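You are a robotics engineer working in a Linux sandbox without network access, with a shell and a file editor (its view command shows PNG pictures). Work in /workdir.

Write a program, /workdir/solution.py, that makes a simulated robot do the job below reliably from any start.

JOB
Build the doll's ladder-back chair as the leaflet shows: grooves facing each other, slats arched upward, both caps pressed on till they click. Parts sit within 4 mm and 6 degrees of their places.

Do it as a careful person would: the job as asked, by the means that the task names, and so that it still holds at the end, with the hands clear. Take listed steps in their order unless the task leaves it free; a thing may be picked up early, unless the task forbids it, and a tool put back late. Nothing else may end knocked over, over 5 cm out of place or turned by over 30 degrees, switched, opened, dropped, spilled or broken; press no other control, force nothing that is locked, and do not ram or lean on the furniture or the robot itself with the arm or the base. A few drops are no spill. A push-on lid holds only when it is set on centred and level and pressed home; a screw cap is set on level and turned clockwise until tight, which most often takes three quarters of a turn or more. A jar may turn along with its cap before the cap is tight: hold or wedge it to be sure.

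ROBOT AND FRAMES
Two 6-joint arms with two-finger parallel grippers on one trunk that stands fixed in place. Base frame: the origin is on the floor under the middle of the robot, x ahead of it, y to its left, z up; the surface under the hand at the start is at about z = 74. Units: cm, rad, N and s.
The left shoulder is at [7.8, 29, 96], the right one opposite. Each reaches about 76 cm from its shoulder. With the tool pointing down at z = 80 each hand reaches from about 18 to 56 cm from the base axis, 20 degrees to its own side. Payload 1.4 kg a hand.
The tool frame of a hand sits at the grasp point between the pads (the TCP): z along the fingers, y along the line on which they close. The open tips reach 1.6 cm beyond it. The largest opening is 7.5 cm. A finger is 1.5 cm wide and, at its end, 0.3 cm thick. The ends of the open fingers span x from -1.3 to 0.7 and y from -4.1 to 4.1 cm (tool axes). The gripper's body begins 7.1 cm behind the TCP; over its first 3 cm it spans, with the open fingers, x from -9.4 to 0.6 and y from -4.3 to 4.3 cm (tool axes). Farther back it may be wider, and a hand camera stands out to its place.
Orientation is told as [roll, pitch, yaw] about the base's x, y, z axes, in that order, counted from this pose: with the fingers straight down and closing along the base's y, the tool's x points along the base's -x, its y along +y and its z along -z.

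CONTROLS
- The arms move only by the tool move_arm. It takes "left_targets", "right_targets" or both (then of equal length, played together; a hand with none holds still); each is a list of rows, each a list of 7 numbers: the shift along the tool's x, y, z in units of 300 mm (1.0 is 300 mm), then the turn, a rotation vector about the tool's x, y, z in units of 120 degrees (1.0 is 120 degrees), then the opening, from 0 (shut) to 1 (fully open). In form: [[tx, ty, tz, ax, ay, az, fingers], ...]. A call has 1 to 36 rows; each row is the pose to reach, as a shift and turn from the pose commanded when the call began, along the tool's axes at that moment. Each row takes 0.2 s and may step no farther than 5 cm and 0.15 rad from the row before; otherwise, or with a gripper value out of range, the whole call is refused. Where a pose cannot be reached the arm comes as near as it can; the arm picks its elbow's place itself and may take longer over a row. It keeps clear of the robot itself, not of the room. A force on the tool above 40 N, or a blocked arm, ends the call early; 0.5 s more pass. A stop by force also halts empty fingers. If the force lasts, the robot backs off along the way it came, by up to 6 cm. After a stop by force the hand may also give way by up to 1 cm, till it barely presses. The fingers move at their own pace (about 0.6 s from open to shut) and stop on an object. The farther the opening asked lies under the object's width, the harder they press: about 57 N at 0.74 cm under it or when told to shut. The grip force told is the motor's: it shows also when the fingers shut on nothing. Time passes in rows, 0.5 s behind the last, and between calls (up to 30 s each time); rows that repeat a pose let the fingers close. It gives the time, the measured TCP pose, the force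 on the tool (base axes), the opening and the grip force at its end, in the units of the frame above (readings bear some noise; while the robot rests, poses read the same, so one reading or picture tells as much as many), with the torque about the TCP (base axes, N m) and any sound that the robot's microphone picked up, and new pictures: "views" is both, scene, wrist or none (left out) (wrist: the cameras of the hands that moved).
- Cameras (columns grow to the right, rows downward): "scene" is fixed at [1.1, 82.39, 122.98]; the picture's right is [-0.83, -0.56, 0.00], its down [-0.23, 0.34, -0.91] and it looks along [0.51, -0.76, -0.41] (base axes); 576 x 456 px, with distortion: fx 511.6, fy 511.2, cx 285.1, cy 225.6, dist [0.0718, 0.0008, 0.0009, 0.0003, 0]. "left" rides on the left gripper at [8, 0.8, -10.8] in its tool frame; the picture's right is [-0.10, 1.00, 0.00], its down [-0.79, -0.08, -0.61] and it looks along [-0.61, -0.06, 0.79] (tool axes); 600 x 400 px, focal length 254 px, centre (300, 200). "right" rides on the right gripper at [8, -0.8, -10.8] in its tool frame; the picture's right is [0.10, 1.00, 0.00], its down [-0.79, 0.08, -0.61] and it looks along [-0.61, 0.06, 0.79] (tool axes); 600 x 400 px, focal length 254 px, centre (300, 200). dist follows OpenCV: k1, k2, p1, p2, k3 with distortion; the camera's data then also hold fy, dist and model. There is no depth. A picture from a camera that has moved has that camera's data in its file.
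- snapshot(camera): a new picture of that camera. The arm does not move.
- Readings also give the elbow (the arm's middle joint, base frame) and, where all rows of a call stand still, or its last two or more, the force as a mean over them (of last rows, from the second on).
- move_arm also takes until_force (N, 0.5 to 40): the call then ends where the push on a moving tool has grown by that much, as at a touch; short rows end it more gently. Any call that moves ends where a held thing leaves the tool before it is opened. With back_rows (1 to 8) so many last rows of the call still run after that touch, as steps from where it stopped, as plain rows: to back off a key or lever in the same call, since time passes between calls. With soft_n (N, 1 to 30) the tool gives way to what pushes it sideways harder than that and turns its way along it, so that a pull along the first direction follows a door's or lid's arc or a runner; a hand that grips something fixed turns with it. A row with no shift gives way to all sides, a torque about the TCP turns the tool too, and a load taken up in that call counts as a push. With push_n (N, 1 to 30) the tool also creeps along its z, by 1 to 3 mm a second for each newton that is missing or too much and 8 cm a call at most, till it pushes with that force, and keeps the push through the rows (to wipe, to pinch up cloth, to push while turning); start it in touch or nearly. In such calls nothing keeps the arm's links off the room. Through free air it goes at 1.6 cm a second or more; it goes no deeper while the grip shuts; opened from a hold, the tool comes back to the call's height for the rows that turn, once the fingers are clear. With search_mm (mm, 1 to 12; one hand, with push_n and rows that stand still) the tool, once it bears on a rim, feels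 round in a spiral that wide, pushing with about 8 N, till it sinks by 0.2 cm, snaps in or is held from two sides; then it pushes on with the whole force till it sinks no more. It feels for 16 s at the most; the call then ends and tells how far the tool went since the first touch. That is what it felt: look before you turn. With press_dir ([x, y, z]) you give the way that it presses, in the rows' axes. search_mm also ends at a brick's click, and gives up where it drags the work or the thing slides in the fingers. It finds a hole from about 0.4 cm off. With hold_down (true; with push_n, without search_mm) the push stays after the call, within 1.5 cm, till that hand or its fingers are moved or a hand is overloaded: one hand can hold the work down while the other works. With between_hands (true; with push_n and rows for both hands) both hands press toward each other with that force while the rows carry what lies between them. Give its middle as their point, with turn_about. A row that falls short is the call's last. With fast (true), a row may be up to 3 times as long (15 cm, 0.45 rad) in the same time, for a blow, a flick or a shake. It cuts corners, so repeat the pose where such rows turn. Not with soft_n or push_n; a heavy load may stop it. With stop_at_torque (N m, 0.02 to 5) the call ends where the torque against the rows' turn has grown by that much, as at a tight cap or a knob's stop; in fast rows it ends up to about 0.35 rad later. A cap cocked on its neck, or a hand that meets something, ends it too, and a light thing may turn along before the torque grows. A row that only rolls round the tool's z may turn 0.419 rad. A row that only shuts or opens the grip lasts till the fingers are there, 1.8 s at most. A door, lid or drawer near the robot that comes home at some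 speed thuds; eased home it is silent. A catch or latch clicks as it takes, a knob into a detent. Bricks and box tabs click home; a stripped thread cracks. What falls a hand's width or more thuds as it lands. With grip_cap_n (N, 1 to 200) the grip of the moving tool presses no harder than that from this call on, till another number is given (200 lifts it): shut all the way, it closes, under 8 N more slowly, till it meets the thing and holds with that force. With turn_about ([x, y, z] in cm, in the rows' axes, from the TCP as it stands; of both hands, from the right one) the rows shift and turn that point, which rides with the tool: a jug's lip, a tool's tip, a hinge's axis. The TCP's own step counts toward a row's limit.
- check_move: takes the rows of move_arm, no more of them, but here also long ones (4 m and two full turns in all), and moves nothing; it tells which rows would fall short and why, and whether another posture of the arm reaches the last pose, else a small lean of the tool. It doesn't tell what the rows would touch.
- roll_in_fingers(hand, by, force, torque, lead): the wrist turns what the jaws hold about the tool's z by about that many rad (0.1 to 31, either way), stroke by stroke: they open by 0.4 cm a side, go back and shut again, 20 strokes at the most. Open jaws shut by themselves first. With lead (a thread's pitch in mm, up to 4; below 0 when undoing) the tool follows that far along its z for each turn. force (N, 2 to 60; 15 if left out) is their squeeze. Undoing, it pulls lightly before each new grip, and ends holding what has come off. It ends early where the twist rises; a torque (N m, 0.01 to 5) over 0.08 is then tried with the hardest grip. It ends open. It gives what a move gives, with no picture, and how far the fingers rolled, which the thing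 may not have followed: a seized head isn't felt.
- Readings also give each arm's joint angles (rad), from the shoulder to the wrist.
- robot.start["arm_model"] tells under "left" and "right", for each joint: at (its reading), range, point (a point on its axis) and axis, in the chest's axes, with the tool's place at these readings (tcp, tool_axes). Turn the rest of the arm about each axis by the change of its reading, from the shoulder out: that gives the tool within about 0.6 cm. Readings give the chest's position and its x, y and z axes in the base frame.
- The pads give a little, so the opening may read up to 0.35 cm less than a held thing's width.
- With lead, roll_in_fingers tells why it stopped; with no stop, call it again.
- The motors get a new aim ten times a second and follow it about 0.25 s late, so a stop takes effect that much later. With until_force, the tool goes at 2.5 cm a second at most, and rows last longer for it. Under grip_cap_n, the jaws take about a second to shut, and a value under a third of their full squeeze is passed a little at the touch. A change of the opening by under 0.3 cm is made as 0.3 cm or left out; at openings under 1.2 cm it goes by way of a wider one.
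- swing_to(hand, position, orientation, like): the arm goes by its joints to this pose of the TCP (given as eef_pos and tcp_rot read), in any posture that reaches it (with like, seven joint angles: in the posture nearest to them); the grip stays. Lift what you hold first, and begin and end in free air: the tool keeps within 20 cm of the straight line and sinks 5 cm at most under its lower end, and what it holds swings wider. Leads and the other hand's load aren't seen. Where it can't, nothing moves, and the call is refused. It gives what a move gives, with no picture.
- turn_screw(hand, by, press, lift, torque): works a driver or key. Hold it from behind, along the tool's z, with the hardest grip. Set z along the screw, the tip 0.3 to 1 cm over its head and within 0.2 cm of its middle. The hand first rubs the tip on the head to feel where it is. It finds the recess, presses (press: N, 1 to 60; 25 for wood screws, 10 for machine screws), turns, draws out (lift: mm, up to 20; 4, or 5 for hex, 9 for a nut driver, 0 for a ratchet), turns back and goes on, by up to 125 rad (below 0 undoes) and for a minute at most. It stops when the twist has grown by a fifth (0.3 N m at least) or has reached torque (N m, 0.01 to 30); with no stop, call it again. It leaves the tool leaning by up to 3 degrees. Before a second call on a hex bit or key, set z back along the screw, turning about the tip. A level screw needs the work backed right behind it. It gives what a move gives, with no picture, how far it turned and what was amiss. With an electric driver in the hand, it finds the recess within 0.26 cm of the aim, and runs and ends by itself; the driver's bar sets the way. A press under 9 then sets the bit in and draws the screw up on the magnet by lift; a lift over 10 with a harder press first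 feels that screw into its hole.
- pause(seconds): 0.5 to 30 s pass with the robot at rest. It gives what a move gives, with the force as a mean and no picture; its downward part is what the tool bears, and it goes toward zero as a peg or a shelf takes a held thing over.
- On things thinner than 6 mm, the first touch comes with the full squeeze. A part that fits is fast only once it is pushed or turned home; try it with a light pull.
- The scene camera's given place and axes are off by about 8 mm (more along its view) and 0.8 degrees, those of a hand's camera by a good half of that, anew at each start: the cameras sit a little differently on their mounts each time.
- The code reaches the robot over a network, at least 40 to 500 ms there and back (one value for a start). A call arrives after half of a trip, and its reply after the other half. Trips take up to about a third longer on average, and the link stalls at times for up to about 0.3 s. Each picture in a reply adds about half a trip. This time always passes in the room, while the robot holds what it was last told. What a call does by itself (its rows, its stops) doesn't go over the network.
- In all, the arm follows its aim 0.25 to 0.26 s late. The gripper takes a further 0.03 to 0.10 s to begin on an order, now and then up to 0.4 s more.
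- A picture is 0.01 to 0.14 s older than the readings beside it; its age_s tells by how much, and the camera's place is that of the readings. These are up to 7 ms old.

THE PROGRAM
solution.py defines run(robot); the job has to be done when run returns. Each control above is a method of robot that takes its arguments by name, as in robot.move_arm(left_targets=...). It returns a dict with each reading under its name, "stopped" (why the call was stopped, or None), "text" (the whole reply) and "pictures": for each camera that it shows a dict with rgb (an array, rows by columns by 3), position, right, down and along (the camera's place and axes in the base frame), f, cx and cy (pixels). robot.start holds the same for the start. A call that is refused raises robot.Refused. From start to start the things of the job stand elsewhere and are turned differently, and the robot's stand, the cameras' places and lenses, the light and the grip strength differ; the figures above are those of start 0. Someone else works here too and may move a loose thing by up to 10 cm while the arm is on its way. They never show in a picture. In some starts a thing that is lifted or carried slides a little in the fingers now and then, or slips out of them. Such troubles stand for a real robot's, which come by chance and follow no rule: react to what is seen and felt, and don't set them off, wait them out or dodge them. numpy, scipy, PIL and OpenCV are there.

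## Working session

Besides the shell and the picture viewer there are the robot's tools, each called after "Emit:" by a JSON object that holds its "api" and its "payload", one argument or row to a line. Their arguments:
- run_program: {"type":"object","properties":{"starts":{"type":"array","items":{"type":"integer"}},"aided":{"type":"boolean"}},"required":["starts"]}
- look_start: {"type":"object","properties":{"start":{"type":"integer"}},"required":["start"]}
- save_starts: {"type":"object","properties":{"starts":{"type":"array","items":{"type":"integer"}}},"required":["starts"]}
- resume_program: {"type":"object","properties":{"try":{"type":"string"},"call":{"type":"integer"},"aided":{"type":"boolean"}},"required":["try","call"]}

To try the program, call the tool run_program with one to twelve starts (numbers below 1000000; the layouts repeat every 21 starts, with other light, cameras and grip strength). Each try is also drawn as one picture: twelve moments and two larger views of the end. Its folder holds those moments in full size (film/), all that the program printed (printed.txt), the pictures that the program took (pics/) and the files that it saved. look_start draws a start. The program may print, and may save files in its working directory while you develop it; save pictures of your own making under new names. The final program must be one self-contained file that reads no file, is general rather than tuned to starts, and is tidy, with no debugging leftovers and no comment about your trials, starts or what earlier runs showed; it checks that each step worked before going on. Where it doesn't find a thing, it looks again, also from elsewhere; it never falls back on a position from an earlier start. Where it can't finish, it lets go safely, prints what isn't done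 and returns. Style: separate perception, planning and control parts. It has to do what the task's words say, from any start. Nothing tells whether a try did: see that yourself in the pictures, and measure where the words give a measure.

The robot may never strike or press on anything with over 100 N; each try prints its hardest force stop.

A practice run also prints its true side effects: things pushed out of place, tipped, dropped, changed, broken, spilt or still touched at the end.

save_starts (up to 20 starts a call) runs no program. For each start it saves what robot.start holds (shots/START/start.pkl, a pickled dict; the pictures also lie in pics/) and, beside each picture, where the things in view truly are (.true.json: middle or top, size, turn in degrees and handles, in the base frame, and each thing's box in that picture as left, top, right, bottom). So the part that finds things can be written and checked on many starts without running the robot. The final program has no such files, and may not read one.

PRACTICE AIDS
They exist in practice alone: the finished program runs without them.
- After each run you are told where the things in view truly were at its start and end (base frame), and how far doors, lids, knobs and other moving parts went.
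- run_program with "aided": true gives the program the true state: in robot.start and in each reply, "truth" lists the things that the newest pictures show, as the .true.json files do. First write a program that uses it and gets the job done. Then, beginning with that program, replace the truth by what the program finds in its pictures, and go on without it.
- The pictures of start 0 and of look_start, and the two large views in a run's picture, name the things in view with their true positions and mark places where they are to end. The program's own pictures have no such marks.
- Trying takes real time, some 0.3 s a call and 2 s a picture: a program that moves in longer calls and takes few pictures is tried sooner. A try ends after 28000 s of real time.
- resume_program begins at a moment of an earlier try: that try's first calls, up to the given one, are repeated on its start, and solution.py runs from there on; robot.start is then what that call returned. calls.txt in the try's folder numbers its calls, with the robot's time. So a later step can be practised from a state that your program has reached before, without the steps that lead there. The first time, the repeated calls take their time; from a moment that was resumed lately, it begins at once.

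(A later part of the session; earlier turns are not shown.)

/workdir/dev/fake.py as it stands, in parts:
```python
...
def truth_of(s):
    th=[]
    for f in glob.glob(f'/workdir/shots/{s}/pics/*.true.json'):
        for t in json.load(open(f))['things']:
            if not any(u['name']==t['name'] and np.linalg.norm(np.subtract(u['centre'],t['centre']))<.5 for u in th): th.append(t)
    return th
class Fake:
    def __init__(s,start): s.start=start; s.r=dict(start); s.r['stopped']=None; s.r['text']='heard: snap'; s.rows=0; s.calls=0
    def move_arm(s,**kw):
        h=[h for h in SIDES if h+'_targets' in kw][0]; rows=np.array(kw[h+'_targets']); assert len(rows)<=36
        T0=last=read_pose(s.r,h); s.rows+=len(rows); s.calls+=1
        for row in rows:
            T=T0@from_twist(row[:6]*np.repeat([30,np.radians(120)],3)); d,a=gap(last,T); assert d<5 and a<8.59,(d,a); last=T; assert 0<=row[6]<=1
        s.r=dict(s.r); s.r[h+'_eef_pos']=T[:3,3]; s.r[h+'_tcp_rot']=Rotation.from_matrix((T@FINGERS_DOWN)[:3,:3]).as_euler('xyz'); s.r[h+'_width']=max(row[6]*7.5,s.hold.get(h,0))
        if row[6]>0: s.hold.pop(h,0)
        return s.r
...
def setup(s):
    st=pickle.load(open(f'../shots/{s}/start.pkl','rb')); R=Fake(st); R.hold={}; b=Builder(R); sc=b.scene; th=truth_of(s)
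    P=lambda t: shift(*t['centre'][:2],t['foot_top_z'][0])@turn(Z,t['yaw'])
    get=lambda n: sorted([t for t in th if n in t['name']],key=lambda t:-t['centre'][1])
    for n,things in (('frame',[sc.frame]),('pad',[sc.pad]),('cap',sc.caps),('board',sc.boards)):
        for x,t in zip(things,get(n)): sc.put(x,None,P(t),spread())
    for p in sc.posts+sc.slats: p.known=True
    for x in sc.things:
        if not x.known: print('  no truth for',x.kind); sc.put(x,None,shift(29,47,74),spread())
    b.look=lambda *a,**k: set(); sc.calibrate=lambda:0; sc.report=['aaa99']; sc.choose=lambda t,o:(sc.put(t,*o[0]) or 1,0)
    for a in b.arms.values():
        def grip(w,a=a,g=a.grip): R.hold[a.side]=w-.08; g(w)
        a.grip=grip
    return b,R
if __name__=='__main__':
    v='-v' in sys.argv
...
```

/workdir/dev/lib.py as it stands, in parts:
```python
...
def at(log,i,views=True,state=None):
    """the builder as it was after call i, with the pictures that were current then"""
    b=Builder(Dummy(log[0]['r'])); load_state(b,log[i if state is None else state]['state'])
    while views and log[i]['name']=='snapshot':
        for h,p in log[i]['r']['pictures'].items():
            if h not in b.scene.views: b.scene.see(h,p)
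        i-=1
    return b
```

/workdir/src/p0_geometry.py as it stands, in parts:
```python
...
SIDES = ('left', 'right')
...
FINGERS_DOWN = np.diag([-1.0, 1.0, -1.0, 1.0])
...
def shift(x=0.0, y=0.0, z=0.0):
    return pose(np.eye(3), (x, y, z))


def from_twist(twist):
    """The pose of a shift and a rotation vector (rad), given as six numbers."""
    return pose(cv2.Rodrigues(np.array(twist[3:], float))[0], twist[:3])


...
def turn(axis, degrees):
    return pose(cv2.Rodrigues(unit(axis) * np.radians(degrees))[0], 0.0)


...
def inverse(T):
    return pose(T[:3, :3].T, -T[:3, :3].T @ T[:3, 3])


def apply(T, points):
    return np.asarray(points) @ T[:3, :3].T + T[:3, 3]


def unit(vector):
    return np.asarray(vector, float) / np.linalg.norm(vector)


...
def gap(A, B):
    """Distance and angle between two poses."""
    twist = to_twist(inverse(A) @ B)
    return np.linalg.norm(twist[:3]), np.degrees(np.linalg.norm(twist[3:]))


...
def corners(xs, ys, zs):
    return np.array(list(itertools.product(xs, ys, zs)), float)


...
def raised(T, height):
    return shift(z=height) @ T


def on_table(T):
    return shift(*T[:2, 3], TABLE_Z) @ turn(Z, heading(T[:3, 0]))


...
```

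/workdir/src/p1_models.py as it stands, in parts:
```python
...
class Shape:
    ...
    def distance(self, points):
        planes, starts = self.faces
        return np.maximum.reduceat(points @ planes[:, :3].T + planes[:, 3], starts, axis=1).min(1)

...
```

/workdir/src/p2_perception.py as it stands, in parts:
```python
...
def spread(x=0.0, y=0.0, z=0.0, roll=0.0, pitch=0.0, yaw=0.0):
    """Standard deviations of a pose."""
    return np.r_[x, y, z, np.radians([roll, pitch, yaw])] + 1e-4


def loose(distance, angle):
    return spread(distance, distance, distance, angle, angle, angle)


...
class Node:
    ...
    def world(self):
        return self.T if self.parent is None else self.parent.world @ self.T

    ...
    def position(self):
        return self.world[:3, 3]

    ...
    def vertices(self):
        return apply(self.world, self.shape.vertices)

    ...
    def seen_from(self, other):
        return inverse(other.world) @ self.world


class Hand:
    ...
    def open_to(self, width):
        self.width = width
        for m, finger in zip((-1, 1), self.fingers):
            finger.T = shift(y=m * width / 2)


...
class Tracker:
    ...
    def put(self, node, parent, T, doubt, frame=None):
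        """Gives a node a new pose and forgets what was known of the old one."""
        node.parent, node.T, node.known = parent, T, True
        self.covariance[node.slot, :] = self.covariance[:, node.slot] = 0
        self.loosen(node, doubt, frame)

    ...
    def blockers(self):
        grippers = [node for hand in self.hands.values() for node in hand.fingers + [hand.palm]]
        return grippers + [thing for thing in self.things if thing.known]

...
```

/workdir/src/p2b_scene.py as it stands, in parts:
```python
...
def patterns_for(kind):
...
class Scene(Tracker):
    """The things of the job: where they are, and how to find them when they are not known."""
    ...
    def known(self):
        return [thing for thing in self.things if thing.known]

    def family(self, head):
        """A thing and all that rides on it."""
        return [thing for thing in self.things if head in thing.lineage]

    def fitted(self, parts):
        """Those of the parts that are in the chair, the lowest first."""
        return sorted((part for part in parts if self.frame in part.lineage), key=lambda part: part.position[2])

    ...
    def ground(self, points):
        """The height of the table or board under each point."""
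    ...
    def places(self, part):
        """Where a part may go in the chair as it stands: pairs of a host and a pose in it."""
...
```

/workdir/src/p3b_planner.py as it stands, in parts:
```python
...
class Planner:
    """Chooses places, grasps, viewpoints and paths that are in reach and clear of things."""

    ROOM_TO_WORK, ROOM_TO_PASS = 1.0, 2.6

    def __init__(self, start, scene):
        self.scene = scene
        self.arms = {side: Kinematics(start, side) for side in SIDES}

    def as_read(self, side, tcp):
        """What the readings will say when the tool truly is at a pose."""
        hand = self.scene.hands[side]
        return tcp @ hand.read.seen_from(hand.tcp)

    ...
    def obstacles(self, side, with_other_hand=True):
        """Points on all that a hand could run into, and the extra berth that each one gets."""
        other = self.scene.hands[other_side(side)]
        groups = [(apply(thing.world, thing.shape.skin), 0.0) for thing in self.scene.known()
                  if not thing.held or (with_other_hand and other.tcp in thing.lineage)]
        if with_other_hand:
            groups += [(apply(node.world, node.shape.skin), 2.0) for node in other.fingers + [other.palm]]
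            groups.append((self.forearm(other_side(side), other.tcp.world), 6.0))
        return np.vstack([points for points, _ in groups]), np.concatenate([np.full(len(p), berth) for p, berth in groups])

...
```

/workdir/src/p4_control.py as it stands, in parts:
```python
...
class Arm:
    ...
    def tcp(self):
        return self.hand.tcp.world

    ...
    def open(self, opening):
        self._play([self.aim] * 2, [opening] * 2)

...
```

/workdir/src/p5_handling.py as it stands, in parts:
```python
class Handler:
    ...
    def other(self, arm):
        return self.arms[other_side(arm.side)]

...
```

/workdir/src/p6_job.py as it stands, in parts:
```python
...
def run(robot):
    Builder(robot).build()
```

Emit:
{"api": "run_program", "payload": {
  "starts": [0,1,2,3,4,5,6,7,8,11,12,18],
  "aided": true
}}

```text
start 0: the program ran to its end; ended at 0 s after 0 calls; force stops 0; side effects: none; picture: runs/012_start0/film.png
truly, at the start (base frame, cm): doll chair frame middle [51.3, 9.6, 78.2], turned 40.0 degrees; grooved post middle [52.6, 34.6, 82.6], turned 176.0 degrees; grooved post middle [52.1, -18.8, 82.6], turned 167.0 degrees; arched slat middle [40.4, 46.5, 76.6], turned -94.0 degrees; arched slat middle [47.3, 46.0, 76.6], turned -94.0 degrees; arched slat middle [54.3, 45.5, 76.6], turned -94.0 degrees; seat pad middle [46.9, -26.3, 75.7], turned 148.0 degrees; post cap middle [30.9, 40.5, 75.2], turned 72.0 degrees; post cap middle [35.0, -18.3, 76.0], turned -107.0 degrees; parts board middle [44.9, -23.3, 75.3], turned -103.0 degrees; parts board middle [47.0, 41.0, 75.3], turned -94.0 degrees
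truly, at the end (base frame, cm): doll chair frame middle [51.3, 9.6, 78.2], turned 40.0 degrees; grooved post middle [52.6, 34.6, 82.6], turned 176.0 degrees; grooved post middle [52.1, -18.8, 82.6], turned 167.0 degrees; arched slat middle [40.4, 46.5, 76.6], turned -94.0 degrees; arched slat middle [47.3, 46.0, 76.6], turned -94.0 degrees; arched slat middle [54.3, 45.5, 76.6], turned -94.0 degrees; seat pad middle [46.9, -26.3, 75.7], turned 148.0 degrees; post cap middle [30.9, 40.5, 75.2], turned 72.0 degrees; post cap middle [35.0, -18.3, 76.0], turned -107.0 degrees; parts board middle [44.9, -23.3, 75.3], turned -103.0 degrees; parts board middle [47.0, 41.0, 75.3], turned -94.0 degrees
e 292, in vstack
    return _nx.concatenate(arrs, 0, dtype=dtype, casting=casting)
           ~~~~~~~~~~~~~~~^^^^^^^^^^^^^^^^^^^^^^^^^^^^^^^^^^^^^^^
ValueError: need at least one array to concatenate

calls 1 pics 0 wall 1 cpu 1

start 1: the program ran to its end; ended at 0 s after 0 calls; force stops 0; side effects: none; picture: runs/012_start1/film.png
truly, at the start (base frame, cm): doll chair frame middle [55.8, -8.5, 78.2], turned 169.0 degrees; grooved post middle [58.6, 20.3, 82.6], turned -168.0 degrees; grooved post middle [54.5, -28.4, 82.6], turned 173.0 degrees; arched slat middle [43.6, 28.4, 76.6], turned -78.0 degrees; arched slat middle [50.5, 29.8, 76.6], turned -78.0 degrees; arched slat middle [57.3, 31.3, 76.6], turned -78.0 degrees; seat pad middle [46.8, -33.4, 75.7], turned 7.0 degrees; post cap middle [48.8, 22.1, 76.0], turned -105.0 degrees; post cap middle [37.7, -41.0, 76.0], turned -172.0 degrees; parts board middle [47.8, -33.6, 75.3], turned -97.0 degrees; parts board middle [51.5, 24.9, 75.3], turned -78.0 degrees
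truly, at the end (base frame, cm): doll chair frame middle [55.8, -8.5, 78.2], turned 169.0 degrees; grooved post middle [58.6, 20.3, 82.6], turned -168.0 degrees; grooved post middle [54.5, -28.4, 82.6], turned 173.0 degrees; arched slat middle [43.6, 28.4, 76.6], turned -78.0 degrees; arched slat middle [50.5, 29.8, 76.6], turned -78.0 degrees; arched slat middle [57.3, 31.3, 76.6], turned -78.0 degrees; seat pad middle [46.8, -33.4, 75.7], turned 7.0 degrees; post cap middle [48.8, 22.1, 76.0], turned -105.0 degrees; post cap middle [37.7, -41.0, 76.0], turned -172.0 degrees; parts board middle [47.8, -33.6, 75.3], turned -97.0 degrees; parts board middle [51.5, 24.9, 75.3], turned -78.0 degrees
e 292, in vstack
    return _nx.concatenate(arrs, 0, dtype=dtype, casting=casting)
           ~~~~~~~~~~~~~~~^^^^^^^^^^^^^^^^^^^^^^^^^^^^^^^^^^^^^^^
ValueError: need at least one array to concatenate

calls 1 pics 0 wall 1 cpu 1

start 2: the program ran to its end; ended at 0 s after 0 calls; force stops 0; side effects: none; picture: runs/012_start2/film.png
truly, at the start (base frame, cm): doll chair frame middle [54.8, -4.0, 78.2], turned -132.0 degrees; grooved post middle [55.6, 25.7, 82.6], turned -175.0 degrees; grooved post middle [57.4, -22.3, 82.6], turned 176.0 degrees; arched slat middle [41.8, 35.6, 76.6], turned -85.0 degrees; arched slat middle [48.8, 36.2, 76.6], turned -85.0 degrees; arched slat middle [55.7, 36.7, 76.6], turned -85.0 degrees; seat pad middle [53.2, -37.1, 75.7], turned 151.0 degrees; post cap middle [43.8, 42.2, 76.0], turned 157.0 degrees; post cap middle [42.7, -28.7, 76.0], turned 58.0 degrees; parts board middle [51.0, -27.9, 75.3], turned -94.0 degrees; parts board middle [49.2, 31.2, 75.3], turned -85.0 degrees
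truly, at the end (base frame, cm): doll chair frame middle [54.8, -4.0, 78.2], turned -132.0 degrees; grooved post middle [55.6, 25.7, 82.6], turned -175.0 degrees; grooved post middle [57.4, -22.3, 82.6], turned 176.0 degrees; arched slat middle [41.8, 35.6, 76.6], turned -85.0 degrees; arched slat middle [48.8, 36.2, 76.6], turned -85.0 degrees; arched slat middle [55.7, 36.7, 76.6], turned -85.0 degrees; seat pad middle [53.2, -37.1, 75.7], turned 151.0 degrees; post cap middle [43.8, 42.2, 76.0], turned 157.0 degrees; post cap middle [42.7, -28.7, 76.0], turned 58.0 degrees; parts board middle [51.0, -27.9, 75.3], turned -94.0 degrees; parts board middle [49.2, 31.2, 75.3], turned -85.0 degrees
e 292, in vstack
    return _nx.concatenate(arrs, 0, dtype=dtype, casting=casting)
           ~~~~~~~~~~~~~~~^^^^^^^^^^^^^^^^^^^^^^^^^^^^^^^^^^^^^^^
ValueError: need at least one array to concatenate

calls 1 pics 0 wall 0 cpu 1

start 3: the program ran to its end; ended at 0 s after 0 calls; force stops 0; side effects: none; picture: runs/012_start3/film.png
truly, at the start (base frame, cm): doll chair frame middle [57.1, 4.9, 78.2], turned 105.0 degrees; grooved post middle [51.6, 31.4, 82.6], turned -171.0 degrees; grooved post middle [54.7, -13.9, 82.6], turned 176.0 degrees; arched slat middle [37.0, 40.2, 76.6], turned -81.0 degrees; arched slat middle [43.9, 41.3, 76.6], turned -81.0 degrees; arched slat middle [50.8, 42.5, 76.6], turned -81.0 degrees; seat pad middle [43.1, -26.8, 75.7], turned 120.0 degrees; post cap middle [29.2, 46.8, 74.9], turned 91.0 degrees; post cap middle [42.4, -9.1, 76.0], turned 174.0 degrees; parts board middle [48.3, -19.5, 75.3], turned -94.0 degrees; parts board middle [44.7, 36.4, 75.3], turned -81.0 degrees
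truly, at the end (base frame, cm): doll chair frame middle [57.1, 4.9, 78.2], turned 105.0 degrees; grooved post middle [51.6, 31.4, 82.6], turned -171.0 degrees; grooved post middle [54.7, -13.9, 82.6], turned 176.0 degrees; arched slat middle [37.0, 40.2, 76.6], turned -81.0 degrees; arched slat middle [43.9, 41.3, 76.6], turned -81.0 degrees; arched slat middle [50.8, 42.5, 76.6], turned -81.0 degrees; seat pad middle [43.1, -26.8, 75.7], turned 120.0 degrees; post cap middle [29.2, 46.8, 74.9], turned 91.0 degrees; post cap middle [42.4, -9.1, 76.0], turned 174.0 degrees; parts board middle [48.3, -19.5, 75.3], turned -94.0 degrees; parts board middle [44.7, 36.4, 75.3], turned -81.0 degrees
e 292, in vstack
    return _nx.concatenate(arrs, 0, dtype=dtype, casting=casting)
           ~~~~~~~~~~~~~~~^^^^^^^^^^^^^^^^^^^^^^^^^^^^^^^^^^^^^^^
ValueError: need at least one array to concatenate

calls 1 pics 0 wall 1 cpu 1

start 4: the program ran to its end; ended at 0 s after 0 calls; force stops 0; side effects: none; picture: runs/012_start4/film.png
truly, at the start (base frame, cm): doll chair frame middle [51.2, 9.1, 78.2], turned -10.0 degrees; grooved post middle [51.2, 35.6, 82.6], turned -164.0 degrees; grooved post middle [52.3, -15.1, 82.6], turned -178.0 degrees; arched slat middle [35.6, 42.4, 76.6], turned -74.0 degrees; arched slat middle [42.3, 44.4, 76.6], turned -74.0 degrees; arched slat middle [49.1, 46.4, 76.6], turned -74.0 degrees; seat pad middle [42.5, -21.5, 75.7], turned -68.0 degrees; post cap middle [46.3, 30.3, 76.0], turned 1.0 degrees; post cap middle [56.8, -23.9, 76.0], turned -150.0 degrees; parts board middle [43.8, 39.6, 75.3], turned -74.0 degrees; parts board middle [46.5, -21.3, 75.3], turned -88.0 degrees
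truly, at the end (base frame, cm): doll chair frame middle [51.2, 9.1, 78.2], turned -10.0 degrees; grooved post middle [51.2, 35.6, 82.6], turned -164.0 degrees; grooved post middle [52.3, -15.1, 82.6], turned -178.0 degrees; arched slat middle [35.6, 42.4, 76.6], turned -74.0 degrees; arched slat middle [42.3, 44.4, 76.6], turned -74.0 degrees; arched slat middle [49.1, 46.4, 76.6], turned -74.0 degrees; seat pad middle [42.5, -21.5, 75.7], turned -68.0 degrees; post cap middle [46.3, 30.3, 76.0], turned 1.0 degrees; post cap middle [56.8, -23.9, 76.0], turned -150.0 degrees; parts board middle [43.8, 39.6, 75.3], turned -74.0 degrees; parts board middle [46.5, -21.3, 75.3], turned -88.0 degrees
e 292, in vstack
    return _nx.concatenate(arrs, 0, dtype=dtype, casting=casting)
           ~~~~~~~~~~~~~~~^^^^^^^^^^^^^^^^^^^^^^^^^^^^^^^^^^^^^^^
ValueError: need at least one array to concatenate

calls 1 pics 0 wall 0 cpu 1

start 5: the program ran to its end; ended at 0 s after 0 calls; force stops 0; side effects: none; picture: runs/012_start5/film.png
truly, at the start (base frame, cm): doll chair frame middle [52.9, -2.6, 78.2], turned 23.0 degrees; grooved post middle [53.2, 26.7, 82.6], turned -180.0 degrees; grooved post middle [53.3, -20.5, 82.6], turned -179.0 degrees; arched slat middle [40.1, 37.6, 76.6], turned -90.0 degrees; arched slat middle [47.1, 37.7, 76.6], turned -90.0 degrees; arched slat middle [54.1, 37.7, 76.6], turned -90.0 degrees; seat pad middle [47.5, -36.3, 75.7], turned 21.0 degrees; post cap middle [50.5, 33.7, 76.0], turned 51.0 degrees; post cap middle [57.9, -33.6, 76.0], turned -165.0 degrees; parts board middle [47.1, 32.7, 75.3], turned -90.0 degrees; parts board middle [47.4, -26.5, 75.3], turned -89.0 degrees
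truly, at the end (base frame, cm): doll chair frame middle [52.9, -2.6, 78.2], turned 23.0 degrees; grooved post middle [53.2, 26.7, 82.6], turned -180.0 degrees; grooved post middle [53.3, -20.5, 82.6], turned -179.0 degrees; arched slat middle [40.1, 37.6, 76.6], turned -90.0 degrees; arched slat middle [47.1, 37.7, 76.6], turned -90.0 degrees; arched slat middle [54.1, 37.7, 76.6], turned -90.0 degrees; seat pad middle [47.5, -36.3, 75.7], turned 21.0 degrees; post cap middle [50.5, 33.7, 76.0], turned 51.0 degrees; post cap middle [57.9, -33.6, 76.0], turned -165.0 degrees; parts board middle [47.1, 32.7, 75.3], turned -90.0 degrees; parts board middle [47.4, -26.5, 75.3], turned -89.0 degrees
e 292, in vstack
    return _nx.concatenate(arrs, 0, dtype=dtype, casting=casting)
           ~~~~~~~~~~~~~~~^^^^^^^^^^^^^^^^^^^^^^^^^^^^^^^^^^^^^^^
ValueError: need at least one array to concatenate

calls 1 pics 0 wall 1 cpu 1

start 6: the program ran to its end; ended at 0 s after 0 calls; force stops 0; side effects: none; picture: runs/012_start6/film.png
truly, at the start (base frame, cm): doll chair frame middle [55.0, 12.2, 78.2], turned -96.0 degrees; grooved post middle [52.1, 31.9, 82.6], turned -180.0 degrees; grooved post middle [52.0, -13.0, 82.6], turned -178.0 degrees; arched slat middle [39.1, 42.8, 76.6], turned -90.0 degrees; arched slat middle [46.1, 42.8, 76.6], turned -90.0 degrees; arched slat middle [53.1, 42.9, 76.6], turned -90.0 degrees; seat pad middle [42.2, -30.3, 75.7], turned -115.0 degrees; post cap middle [30.6, 37.3, 75.2], turned 114.0 degrees; post cap middle [36.4, -17.9, 76.0], turned -48.0 degrees; parts board middle [46.2, -19.2, 75.3], turned -88.0 degrees; parts board middle [46.1, 37.8, 75.3], turned -90.0 degrees
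truly, at the end (base frame, cm): doll chair frame middle [55.0, 12.2, 78.2], turned -96.0 degrees; grooved post middle [52.1, 31.9, 82.6], turned -180.0 degrees; grooved post middle [52.0, -13.0, 82.6], turned -178.0 degrees; arched slat middle [39.1, 42.8, 76.6], turned -90.0 degrees; arched slat middle [46.1, 42.8, 76.6], turned -90.0 degrees; arched slat middle [53.1, 42.9, 76.6], turned -90.0 degrees; seat pad middle [42.2, -30.3, 75.7], turned -115.0 degrees; post cap middle [30.6, 37.3, 75.2], turned 114.0 degrees; post cap middle [36.4, -17.9, 76.0], turned -48.0 degrees; parts board middle [46.2, -19.2, 75.3], turned -88.0 degrees; parts board middle [46.1, 37.8, 75.3], turned -90.0 degrees
e 292, in vstack
    return _nx.concatenate(arrs, 0, dtype=dtype, casting=casting)
           ~~~~~~~~~~~~~~~^^^^^^^^^^^^^^^^^^^^^^^^^^^^^^^^^^^^^^^
ValueError: need at least one array to concatenate

calls 1 pics 0 wall 1 cpu 1

start 7: the program ran to its end; ended at 0 s after 0 calls; force stops 0; side effects: none; picture: runs/012_start7/film.png
truly, at the start (base frame, cm): doll chair frame middle [49.6, -8.5, 78.2], turned 87.0 degrees; grooved post middle [52.3, 20.5, 82.6], turned 179.0 degrees; grooved post middle [53.5, -27.1, 82.6], turned 166.0 degrees; arched slat middle [39.4, 31.7, 76.6], turned -91.0 degrees; arched slat middle [46.4, 31.6, 76.6], turned -91.0 degrees; arched slat middle [53.4, 31.5, 76.6], turned -91.0 degrees; seat pad middle [46.3, -41.1, 75.7], turned 131.0 degrees; post cap middle [48.1, 24.2, 76.0], turned 60.0 degrees; post cap middle [58.8, -22.9, 76.0], turned 156.0 degrees; parts board middle [46.2, -31.4, 75.3], turned -104.0 degrees; parts board middle [46.4, 26.6, 75.3], turned -91.0 degrees
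truly, at the end (base frame, cm): doll chair frame middle [49.6, -8.5, 78.2], turned 87.0 degrees; grooved post middle [52.3, 20.5, 82.6], turned 179.0 degrees; grooved post middle [53.5, -27.1, 82.6], turned 166.0 degrees; arched slat middle [39.4, 31.7, 76.6], turned -91.0 degrees; arched slat middle [46.4, 31.6, 76.6], turned -91.0 degrees; arched slat middle [53.4, 31.5, 76.6], turned -91.0 degrees; seat pad middle [46.3, -41.1, 75.7], turned 131.0 degrees; post cap middle [48.1, 24.2, 76.0], turned 60.0 degrees; post cap middle [58.8, -22.9, 76.0], turned 156.0 degrees; parts board middle [46.2, -31.4, 75.3], turned -104.0 degrees; parts board middle [46.4, 26.6, 75.3], turned -91.0 degrees
e 292, in vstack
    return _nx.concatenate(arrs, 0, dtype=dtype, casting=casting)
           ~~~~~~~~~~~~~~~^^^^^^^^^^^^^^^^^^^^^^^^^^^^^^^^^^^^^^^
ValueError: need at least one array to concatenate

calls 1 pics 0 wall 1 cpu 1

start 8: the program ran to its end; ended at 0 s after 0 calls; force stops 0; side effects: none; picture: runs/012_start8/film.png
truly, at the start (base frame, cm): doll chair frame middle [55.1, 0.7, 78.2], turned -72.0 degrees; grooved post middle [50.6, 26.9, 82.6], turned 176.0 degrees; grooved post middle [51.1, -21.4, 82.6], turned -179.0 degrees; arched slat middle [38.5, 38.8, 76.6], turned -94.0 degrees; arched slat middle [45.5, 38.3, 76.6], turned -94.0 degrees; arched slat middle [52.5, 37.7, 76.6], turned -94.0 degrees; seat pad middle [44.7, -35.2, 75.7], turned 147.0 degrees; post cap middle [61.2, 25.2, 75.2], turned -12.0 degrees; post cap middle [34.3, -21.1, 76.0], turned -127.0 degrees; parts board middle [45.2, -27.4, 75.3], turned -89.0 degrees; parts board middle [45.1, 33.3, 75.3], turned -94.0 degrees
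truly, at the end (base frame, cm): doll chair frame middle [55.1, 0.7, 78.2], turned -72.0 degrees; grooved post middle [50.6, 26.9, 82.6], turned 176.0 degrees; grooved post middle [51.1, -21.4, 82.6], turned -179.0 degrees; arched slat middle [38.5, 38.8, 76.6], turned -94.0 degrees; arched slat middle [45.5, 38.3, 76.6], turned -94.0 degrees; arched slat middle [52.5, 37.7, 76.6], turned -94.0 degrees; seat pad middle [44.7, -35.2, 75.7], turned 147.0 degrees; post cap middle [61.2, 25.2, 75.2], turned -12.0 degrees; post cap middle [34.3, -21.1, 76.0], turned -127.0 degrees; parts board middle [45.2, -27.4, 75.3], turned -89.0 degrees; parts board middle [45.1, 33.3, 75.3], turned -94.0 degrees
e 292, in vstack
    return _nx.concatenate(arrs, 0, dtype=dtype, casting=casting)
           ~~~~~~~~~~~~~~~^^^^^^^^^^^^^^^^^^^^^^^^^^^^^^^^^^^^^^^
ValueError: need at least one array to concatenate

calls 1 pics 0 wall 0 cpu 1

start 11: the program ran to its end; ended at 0 s after 0 calls; force stops 0; side effects: none; picture: runs/012_start11/film.png
truly, at the start (base frame, cm): doll chair frame middle [53.2, -4.5, 78.2], turned -35.0 degrees; grooved post middle [48.9, 23.6, 82.6], turned 173.0 degrees; grooved post middle [50.7, -22.1, 82.6], turned -170.0 degrees; arched slat middle [37.4, 36.1, 76.6], turned -97.0 degrees; arched slat middle [44.3, 35.2, 76.6], turned -97.0 degrees; arched slat middle [51.3, 34.4, 76.6], turned -97.0 degrees; seat pad middle [44.1, -40.4, 75.7], turned -154.0 degrees; post cap middle [37.4, 29.1, 76.0], turned -41.0 degrees; post cap middle [38.0, -31.1, 76.0], turned -94.0 degrees; parts board middle [43.7, 30.3, 75.3], turned -97.0 degrees; parts board middle [45.8, -29.0, 75.3], turned -80.0 degrees
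truly, at the end (base frame, cm): doll chair frame middle [53.2, -4.5, 78.2], turned -35.0 degrees; grooved post middle [48.9, 23.6, 82.6], turned 173.0 degrees; grooved post middle [50.7, -22.1, 82.6], turned -170.0 degrees; arched slat middle [37.4, 36.1, 76.6], turned -97.0 degrees; arched slat middle [44.3, 35.2, 76.6], turned -97.0 degrees; arched slat middle [51.3, 34.4, 76.6], turned -97.0 degrees; seat pad middle [44.1, -40.4, 75.7], turned -154.0 degrees; post cap middle [37.4, 29.1, 76.0], turned -41.0 degrees; post cap middle [38.0, -31.1, 76.0], turned -94.0 degrees; parts board middle [43.7, 30.3, 75.3], turned -97.0 degrees; parts board middle [45.8, -29.0, 75.3], turned -80.0 degrees
e 292, in vstack
    return _nx.concatenate(arrs, 0, dtype=dtype, casting=casting)
           ~~~~~~~~~~~~~~~^^^^^^^^^^^^^^^^^^^^^^^^^^^^^^^^^^^^^^^
ValueError: need at least one array to concatenate

calls 1 pics 0 wall 0 cpu 1

start 12: the program ran to its end; ended at 0 s after 0 calls; force stops 0; side effects: none; picture: runs/012_start12/film.png
truly, at the start (base frame, cm): doll chair frame middle [55.2, -1.4, 78.2], turned 25.0 degrees; grooved post middle [52.5, 26.4, 82.6], turned -170.0 degrees; grooved post middle [53.8, -26.0, 82.6], turned 166.0 degrees; arched slat middle [37.8, 35.0, 76.6], turned -80.0 degrees; arched slat middle [44.7, 36.2, 76.6], turned -80.0 degrees; arched slat middle [51.5, 37.4, 76.6], turned -80.0 degrees; seat pad middle [45.9, -32.4, 75.7], turned -2.0 degrees; post cap middle [47.9, 23.4, 76.0], turned -14.0 degrees; post cap middle [49.0, -13.1, 75.2], turned -82.0 degrees; parts board middle [45.5, 31.3, 75.3], turned -80.0 degrees; parts board middle [46.6, -30.5, 75.3], turned -104.0 degrees
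truly, at the end (base frame, cm): doll chair frame middle [55.2, -1.4, 78.2], turned 25.0 degrees; grooved post middle [52.5, 26.4, 82.6], turned -170.0 degrees; grooved post middle [53.8, -26.0, 82.6], turned 166.0 degrees; arched slat middle [37.8, 35.0, 76.6], turned -80.0 degrees; arched slat middle [44.7, 36.2, 76.6], turned -80.0 degrees; arched slat middle [51.5, 37.4, 76.6], turned -80.0 degrees; seat pad middle [45.9, -32.4, 75.7], turned -2.0 degrees; post cap middle [47.9, 23.4, 76.0], turned -14.0 degrees; post cap middle [49.0, -13.1, 75.2], turned -82.0 degrees; parts board middle [45.5, 31.3, 75.3], turned -80.0 degrees; parts board middle [46.6, -30.5, 75.3], turned -104.0 degrees
e 292, in vstack
    return _nx.concatenate(arrs, 0, dtype=dtype, casting=casting)
           ~~~~~~~~~~~~~~~^^^^^^^^^^^^^^^^^^^^^^^^^^^^^^^^^^^^^^^
ValueError: need at least one array to concatenate

calls 1 pics 0 wall 0 cpu 1

start 18: the program ran to its end; ended at 0 s after 0 calls; force stops 0; side effects: none; picture: runs/012_start18/film.png
truly, at the start (base frame, cm): doll chair frame middle [53.7, 10.1, 78.2], turned -151.0 degrees; grooved post middle [60.0, 28.2, 82.6], turned -170.0 degrees; grooved post middle [56.3, -19.0, 82.6], turned 170.0 degrees; arched slat middle [45.3, 36.8, 76.6], turned -80.0 degrees; arched slat middle [52.2, 38.0, 76.6], turned -80.0 degrees; arched slat middle [59.1, 39.3, 76.6], turned -80.0 degrees; seat pad middle [50.1, -34.1, 75.7], turned 129.0 degrees; post cap middle [43.4, 22.0, 76.0], turned 154.0 degrees; post cap middle [49.1, -16.8, 76.0], turned 4.0 degrees; parts board middle [49.3, -23.8, 75.3], turned -100.0 degrees; parts board middle [53.1, 33.1, 75.3], turned -80.0 degrees
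truly, at the end (base frame, cm): doll chair frame middle [53.7, 10.1, 78.2], turned -151.0 degrees; grooved post middle [60.0, 28.2, 82.6], turned -170.0 degrees; grooved post middle [56.3, -19.0, 82.6], turned 170.0 degrees; arched slat middle [45.3, 36.8, 76.6], turned -80.0 degrees; arched slat middle [52.2, 38.0, 76.6], turned -80.0 degrees; arched slat middle [59.1, 39.3, 76.6], turned -80.0 degrees; seat pad middle [50.1, -34.1, 75.7], turned 129.0 degrees; post cap middle [43.4, 22.0, 76.0], turned 154.0 degrees; post cap middle [49.1, -16.8, 76.0], turned 4.0 degrees; parts board middle [49.3, -23.8, 75.3], turned -100.0 degrees; parts board middle [53.1, 33.1, 75.3], turned -80.0 degrees
e 292, in vstack
    return _nx.concatenate(arrs, 0, dtype=dtype, casting=casting)
           ~~~~~~~~~~~~~~~^^^^^^^^^^^^^^^^^^^^^^^^^^^^^^^^^^^^^^^
ValueError: need at least one array to concatenate

calls 1 pics 0 wall 0 cpu 1
```

```bash
cd /workdir && rm -rf runs/012_* && python - <<'E'
p='src/p3b_planner.py'; s=open(p).read()
s=s.replace('''        groups = [(apply(thing.world, thing.shape.skin), 0.0) for thing in self.scene.known()
                  if not thing.held or (with_other_hand and other.tcp in thing.lineage)]
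''','''        groups = [(self.TRUNK, 0.0)]
        groups += [(apply(thing.world, thing.shape.skin), 0.0) for thing in self.scene.known()
                   if not thing.held or (with_other_hand and other.tcp in thing.lineage)]
''').replace('''1.0, 2.6
''','''1.0, 2.6
    TRUNK = corners([9], range(-12, 13, 4), range(80, 130, 4))
''')
open(p,'w').write(s)
E
cat > dev/toy.py <<'E'
"""offline smoke test: ray-cast pictures and toy physics.  toy.py start[:event,event] ...   event = drop<n> | move<n> (n-th grip)"""
from lib import *
import lib, traceback
from fake import truth_of
COL={'frame':(205,140,90),'post':(190,120,72),'slat':(190,120,72),'cap':(170,102,60),'pad':(190,190,200),'board':(200,182,145),'finger':(60,60,60),'palm':(50,50,50)}
PL={}
def render(nodes,C,rng):
    v,u=np.mgrid[:400,:600]; d=np.stack([(u-299.5)/254,(v-199.5)/254,np.ones(u.shape)],-1); dw=d@C[:3,:3].T
    t=(74-C[2,3])/np.minimum(dw[...,2],-1e-6); x=C[0,3]+t*dw[...,0]; on=(x>23)&(x<100)
    depth=np.where(on,t,1e4); im=np.where(on[...,None],(205,162,112),(110,105,100)).astype(np.float32)
    for n in nodes:
        T=inverse(C)@n.world; I=inverse(T)
        for s in n.shape.solids:
            P=apply(T,s)
            if P[:,2].max()<1: continue
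            if P[:,2].min()>.5: px=P[:,:2]/P[:,2:]*254+(300,200); a=np.maximum(px.min(0).astype(int)-1,0); b=np.minimum(px.max(0).astype(int)+2,(600,400))
            elif n.kind=='palm': continue
            else: a,b=(0,0),(600,400)
            if b[0]<=a[0] or b[1]<=a[1]: continue
            if id(s) not in PL: PL[id(s)]=(s,np.unique(ConvexHull(s).equations.round(5),axis=0))
            pl=PL[id(s)][1]; w=np.s_[a[1]:b[1],a[0]:b[0]]; rate=d[w]@(pl[:,:3]@I[:3,:3]).T+1e-12; hit=-(pl[:,:3]@I[:3,3]+pl[:,3])/rate
            e=np.where(rate<0,hit,-np.inf); k=e.argmax(-1); e=e.max(-1); m=(e<np.where(rate>0,hit,np.inf).min(-1))&(e>.5)&(e<depth[w])
            sh=.62+.38*(pl[:,:3]@n.world[:3,:3].T@unit((-.45,.3,.85))); depth[w][m]=e[m]; im[w][m]=sh[k[m]][:,None]*COL[n.kind]
    edge=np.abs(cv2.Laplacian(np.minimum(depth,120).astype(np.float32),-1))>.3; im[edge]*=.93
    return (cv2.GaussianBlur(im,(0,0),.7)+rng.normal(0,1.5,im.shape)).clip(0,255).astype(np.uint8)
class Toy:
    Refused=ValueError
    def __init__(s,n,events):
        s.start=st=pickle.load(open(f'../shots/{n%21}/start.pkl','rb')); s.w=w=Scene(st); th=truth_of(n%21); s.rng=np.random.default_rng(n); s.events=events; s.grips=s.calls=s.pics=0; s.since=0; s.snapped=[]; s.stuck=None
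        get=lambda k: sorted([t for t in th if k in t['name']],key=lambda t:-t['centre'][1])
        for k,things in (('frame',[w.frame]),('pad',[w.pad]),('cap',w.caps),('board',w.boards)):
            for x,t in zip(things,get(k)): w.put(x,None,shift(*t['centre'][:2],t['foot_top_z'][0])@turn(Z,t['yaw']),spread())
        for x in w.posts+w.slats: x.known=True
        for x in w.caps:
            if not x.known or x.position[1]>46: w.put(x,None,shift(29.2,46.8,74)@turn(Z,s.rng.uniform(0,360))@patterns_for('cap')[0].rests[1],spread())
        s.aim={h:w.hands[h].read.T for h in SIDES}; s.r=dict(st); s.r['stopped']=None; st['stopped']=None
        for h in SIDES: w.hands[h].bias.T=from_twist(s.rng.normal(size=6)*loose(.2,1.5))
        st['pictures']={h:s.picture(h) for h in SIDES}
    def picture(s,h):
        H=s.w.hands[h]; C=H.read.T@H.mount
        return dict(rgb=render(s.w.blockers(),H.camera.world,s.rng),position=C[:3,3],right=C[:3,0],down=C[:3,1],along=C[:3,2],f=254,cx=300,cy=200)
    def snapshot(s,camera): s.pics+=1; return dict(pictures={camera:s.picture(camera)},text='taken',stopped=None)
    def place(s,x):
        w=s.w
        if x.kind=='frame' or (x.kind!='post' and len(w.fitted(w.posts))<2): return
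        for host,T in sorted(w.places(x),key=lambda p:gap(p[0].world@p[1],x.world)[1]):
            D=inverse(host.world@T)@x.world
            if np.hypot(*D[:2,3])<(1 if D[2,3]>0 else 6) and -6<D[2,3]<{'post':1.7,'slat':11,'cap':.9,'pad':1.4}[x.kind] and gap(D,np.eye(4))[1]<25: return host,T,D
    def fall(s,x,scatter):
        w=s.w; c=x.centre+s.rng.normal(0,scatter,3); low=x.vertices[:,2].min()-w.ground(x.centre)
        if x.kind=='frame': T=on_table(x.world)
        elif low<.6 and not scatter and x.kind=='cap': T=raised(x.world,-low)
        else:
            for _ in range(200):
                p=patterns_for(x.kind)[0]; T=shift(*c[:2],w.ground(c))@turn(Z,s.rng.uniform(0,360))@p.rests[s.rng.integers(len(p.rests))]; pts=apply(T,x.shape.skin)
                if pts[:,0].min()>25 and all(o.shape.distance(apply(inverse(o.world),pts)).min()>-.1 for o in w.things if o is not x): break
                c=c+s.rng.normal(0,1,3)
        w.put(x,None,T,spread())
    def move_arm(s,**kw):
        w=s.w; h=[h for h in SIDES if h+'_targets' in kw][0]; H=w.hands[h]; rows=np.array(kw[h+'_targets']); assert len(rows)<=36; T0=last=s.aim[h]; s.calls+=1; s.since+=1; text=''; stopped=None
        for row in rows:
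            T=T0@from_twist(row[:6]*np.repeat([30,np.radians(120)],3)); d,a=gap(last,T); assert d<5 and a<8.59 and 0<=row[6]<=1,(d,a,row); last=s.aim[h]=H.read.T=T
            load=next((x for x in w.things if x.parent is H.tcp),None); want=row[6]*7.5
            if load:
                p=s.place(load)
                if p and load.kind=='post' and abs(p[2][2,3])<.35 and len(rows)>=16: w.frame.T=on_table(load.world@inverse(p[1]))
                elif p and p[2][2,3]<0:
                    H.read.T=p[0].world@p[1]@inverse(load.seen_from(H.read))
                    if load.kind=='cap' and p[2][2,3]<-1.8 and load not in s.snapped: s.snapped.append(load); text='heard: snap'
                if want>H.width+.2:
                    w.put(load,p[0],raised(p[1],3*(f'stick{s.grips}' in s.events)),spread()) if p else s.fall(load,0); H.open_to(want)
                    if f'stick{s.grips}' in s.events: s.stuck=(load,p[1])
                elif f'drop{s.grips}' in s.events and s.since>=2:
                    s.fall(load,3); H.open_to(0); stopped='the held thing left the tool'; DBG('  toy dropped',load.kind,load.centre); break
            else:
                if want<H.width and want==0 and d==0:
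                    g=corners(np.arange(-1,.61,.2),np.arange(-H.width/2,H.width/2,.02),np.arange(.2,1.6,.1))
                    for x in w.things[:9]:
                        y=g[x.shape.distance(apply(inverse(x.seen_from(H.tcp)),g))<0,1] if np.linalg.norm(x.centre-H.tcp.position)<12 else []
                        if len(y):
                            w.put(x,H.tcp,shift(y=-(y.max()+y.min())/2)@x.seen_from(H.tcp),spread()); want=y.max()-y.min()-.05; s.grips+=1; s.since=0; break
                H.open_to(want)
                if s.stuck and np.linalg.norm(apply(H.tcp.world,1.6*Z)-apply(s.stuck[0].world,3.3*Z))<.8: s.stuck[0].T=s.stuck[1]; s.stuck=None
        if f'move{s.grips}' in s.events and s.since==4: w.frame.T=shift(*s.rng.uniform((3,-4),(7,4)))@w.frame.T@turn(Z,s.rng.uniform(-30,30)); DBG('  toy moved frame')
        s.r=dict(s.r,text=text,stopped=stopped); T=H.read.T; s.r[h+'_eef_pos']=T[:3,3]; s.r[h+'_tcp_rot']=Rotation.from_matrix((T@FINGERS_DOWN)[:3,:3]).as_euler('xyz'); s.r[h+'_width']=H.width
        return s.r
if __name__=='__main__':
    for a in sys.argv[1:]:
        n,_,ev=a.partition(':'); R=Toy(int(n),ev.split(',')); f=open(f'../tmp/toy_{n}.txt','w'); t=time.time()
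        DBG=lib.DBG=lambda *a: print('[%d]'%R.calls,*[round(x,2) if isinstance(x,float) else x for x in a],file=f,flush=True)
        try: run(R)
        except Exception: print(traceback.format_exc()[-900:])
        print(a,'cpu %.0f calls %d pics %d'%(time.time()-t,R.calls,R.pics),'in chair:',len(R.w.family(R.w.frame))-1,'snapped',len(R.snapped),flush=True)
E
cd dev; export OMP_NUM_THREADS=1 OPENBLAS_NUM_THREADS=1; (timeout 560 python toy.py 0:move0,stick4 > ../tmp/o1 2>&1 & timeout 560 python toy.py 3:drop3 > ../tmp/o2 2>&1; wait); cat ../tmp/o1 ../tmp/o2
```

```text
Setback: the slat is not where it was.
The chair is built.
0:move0,stick4 cpu 128 calls 170 pics 135 in chair: 8 snapped 2
Setback: the held thing left the tool.
Setback: no hand can take the post as it lies.
Setback: no hand can take the post as it lies.
Setback: no hand can take the post as it lies.
Setback: no hand can take the post as it lies.
Setback: no hand can take the post as it lies.
Not done: post, post, slat, slat, slat, cap, cap, pad.
3:drop3 cpu 73 calls 49 pics 25 in chair: 0 snapped 0
```

```bash
cd /workdir; grep -v "^\S* *try" tmp/toy_3.txt | tail -12 | cut -c1-200; grep -n -B8 -A8 TROUBLE tmp/toy_0.txt | cut -c1-200; grep -E "toy|surprise" tmp/toy_0.txt | head
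```

```text
[31] post right [   0.      0.     10.2  -172.13    0.     52.63] 0.0
[33] approach post [-4.69 -0.11 -6.65  0.23 -0.11  0.07] poR71 boR65
[34] approach post [ 0.   -0.02 -0.04 -0.02 -0.02  0.  ] poR71 boR63
[36] grip 1.41 [ 0.  -0.1  0.1] [-0.  0. -0. -0.  0.  0.]
[39]   toy dropped post [53.57 -9.34 75.53]
[39] TROUBLE the held thing left the tool
[41] find post True [53.34 -9.36 75.57] 81.52 89.93
[41] TROUBLE no hand can take the post as it lies
[43] TROUBLE no hand can take the post as it lies
[45] TROUBLE no hand can take the post as it lies
[47] TROUBLE no hand can take the post as it lies
[49] TROUBLE no hand can take the post as it lies
45-[60] hover [ 0.02 -0.    0.46] [-0.05 -0.13 -0.01] poL70
46-[61] DOWN [-0.01 -0.01 -0.49] [-0.6 -0.3 -0.6] poR71
47-[62] DOWN [ 0.03 -0.03 -0.72] [-0.6 -0.3 -0.6] poR73
48-[64] slid 5.83 [ 0.01 -0.02 -5.8 ] [-0.6 -0.3 -0.6]
49-[66] sits slat 2.85 1.57 frL76 poL73 poL70 poR76 poR73 slR64 slR65 boR58 boL68 paL61 caL75
50-[66] poke right [  0.     1.03   4.96 104.09 104.09 -37.89]
51-[69] approach slat [-0.91  0.19 -1.2   1.64 -0.49  0.24] frR74 poR79 poR73 slR74 slR64 boR64 caR80
52-[70] astray ['slat'] frR79 poR77 poR71 slR34 slR63 boR64 caR77
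53:[70] TROUBLE the slat is not where it was
54-[73] sits slat 0.1 0.34 frR73 poR71 poR79 slR28 frR72 poR71 poR79 frL69 poL77 poL68 slL50 slL63 slL70 boL68 boR67 boR65 boL66 paR68 paL59 caL75 caR71 caL77
55-[73] slat left [   0.28   -0.      3.49 -174.27    0.     45.07] 0.0
56-[75] approach slat [-1.5   0.2  -2.53 -0.05  0.03 -0.11] slL77 slL80 boL64
57-[76] approach slat [-0.    0.    0.    0.04  0.02 -0.02] slL76 slL80 boL63
58-[78] grip 0.33 [-0.6 -0.3 -0.6] [ 0. -0. -0. -0. -0. -0.]
59-[83] astray ['slat'] frL77 poL68 poL69 slL40 poR75 poR73 slR62 boR64 boL69 slR78 slL72 paL62 caL79
60-[83] offer [-0.02 -0.05  2.4 ] [   1.43    0.01    3.18 -174.21    0.7    44.9 ] frL77 poL68 poL69 slL40 poR75 poR73 slR62 boR64 boL69 slR78 slL72 paL62 caL79
61-[83] astray ['slat'] frL77 poL68 poL70 slL41 poR75 poR72 slR77 slL72
[4]   toy moved frame
[4] surprise 3 [('frame', np.float64(0.11), np.float64(0.7))]
[85] surprise 6 [('frame', np.float64(0.76), np.float64(0.77)), ('post', np.float64(0.74), np.float64(0.73)), ('post', np.float64(0.69), np.float64(0.7)), ('slat', np.float64(0.39), np.float64(0.51))]
[137] surprise 3 [('frame', np.float64(0.72), np.float64(0.73)), ('post', np.float64(0.8), np.float64(0.8)), ('post', np.float64(0.72), np.float64(0.71)), ('slat', np.float64(0.37), np.float64(0.69)), ('slat', np.float64(0.69), np.float64(0.7))]
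```

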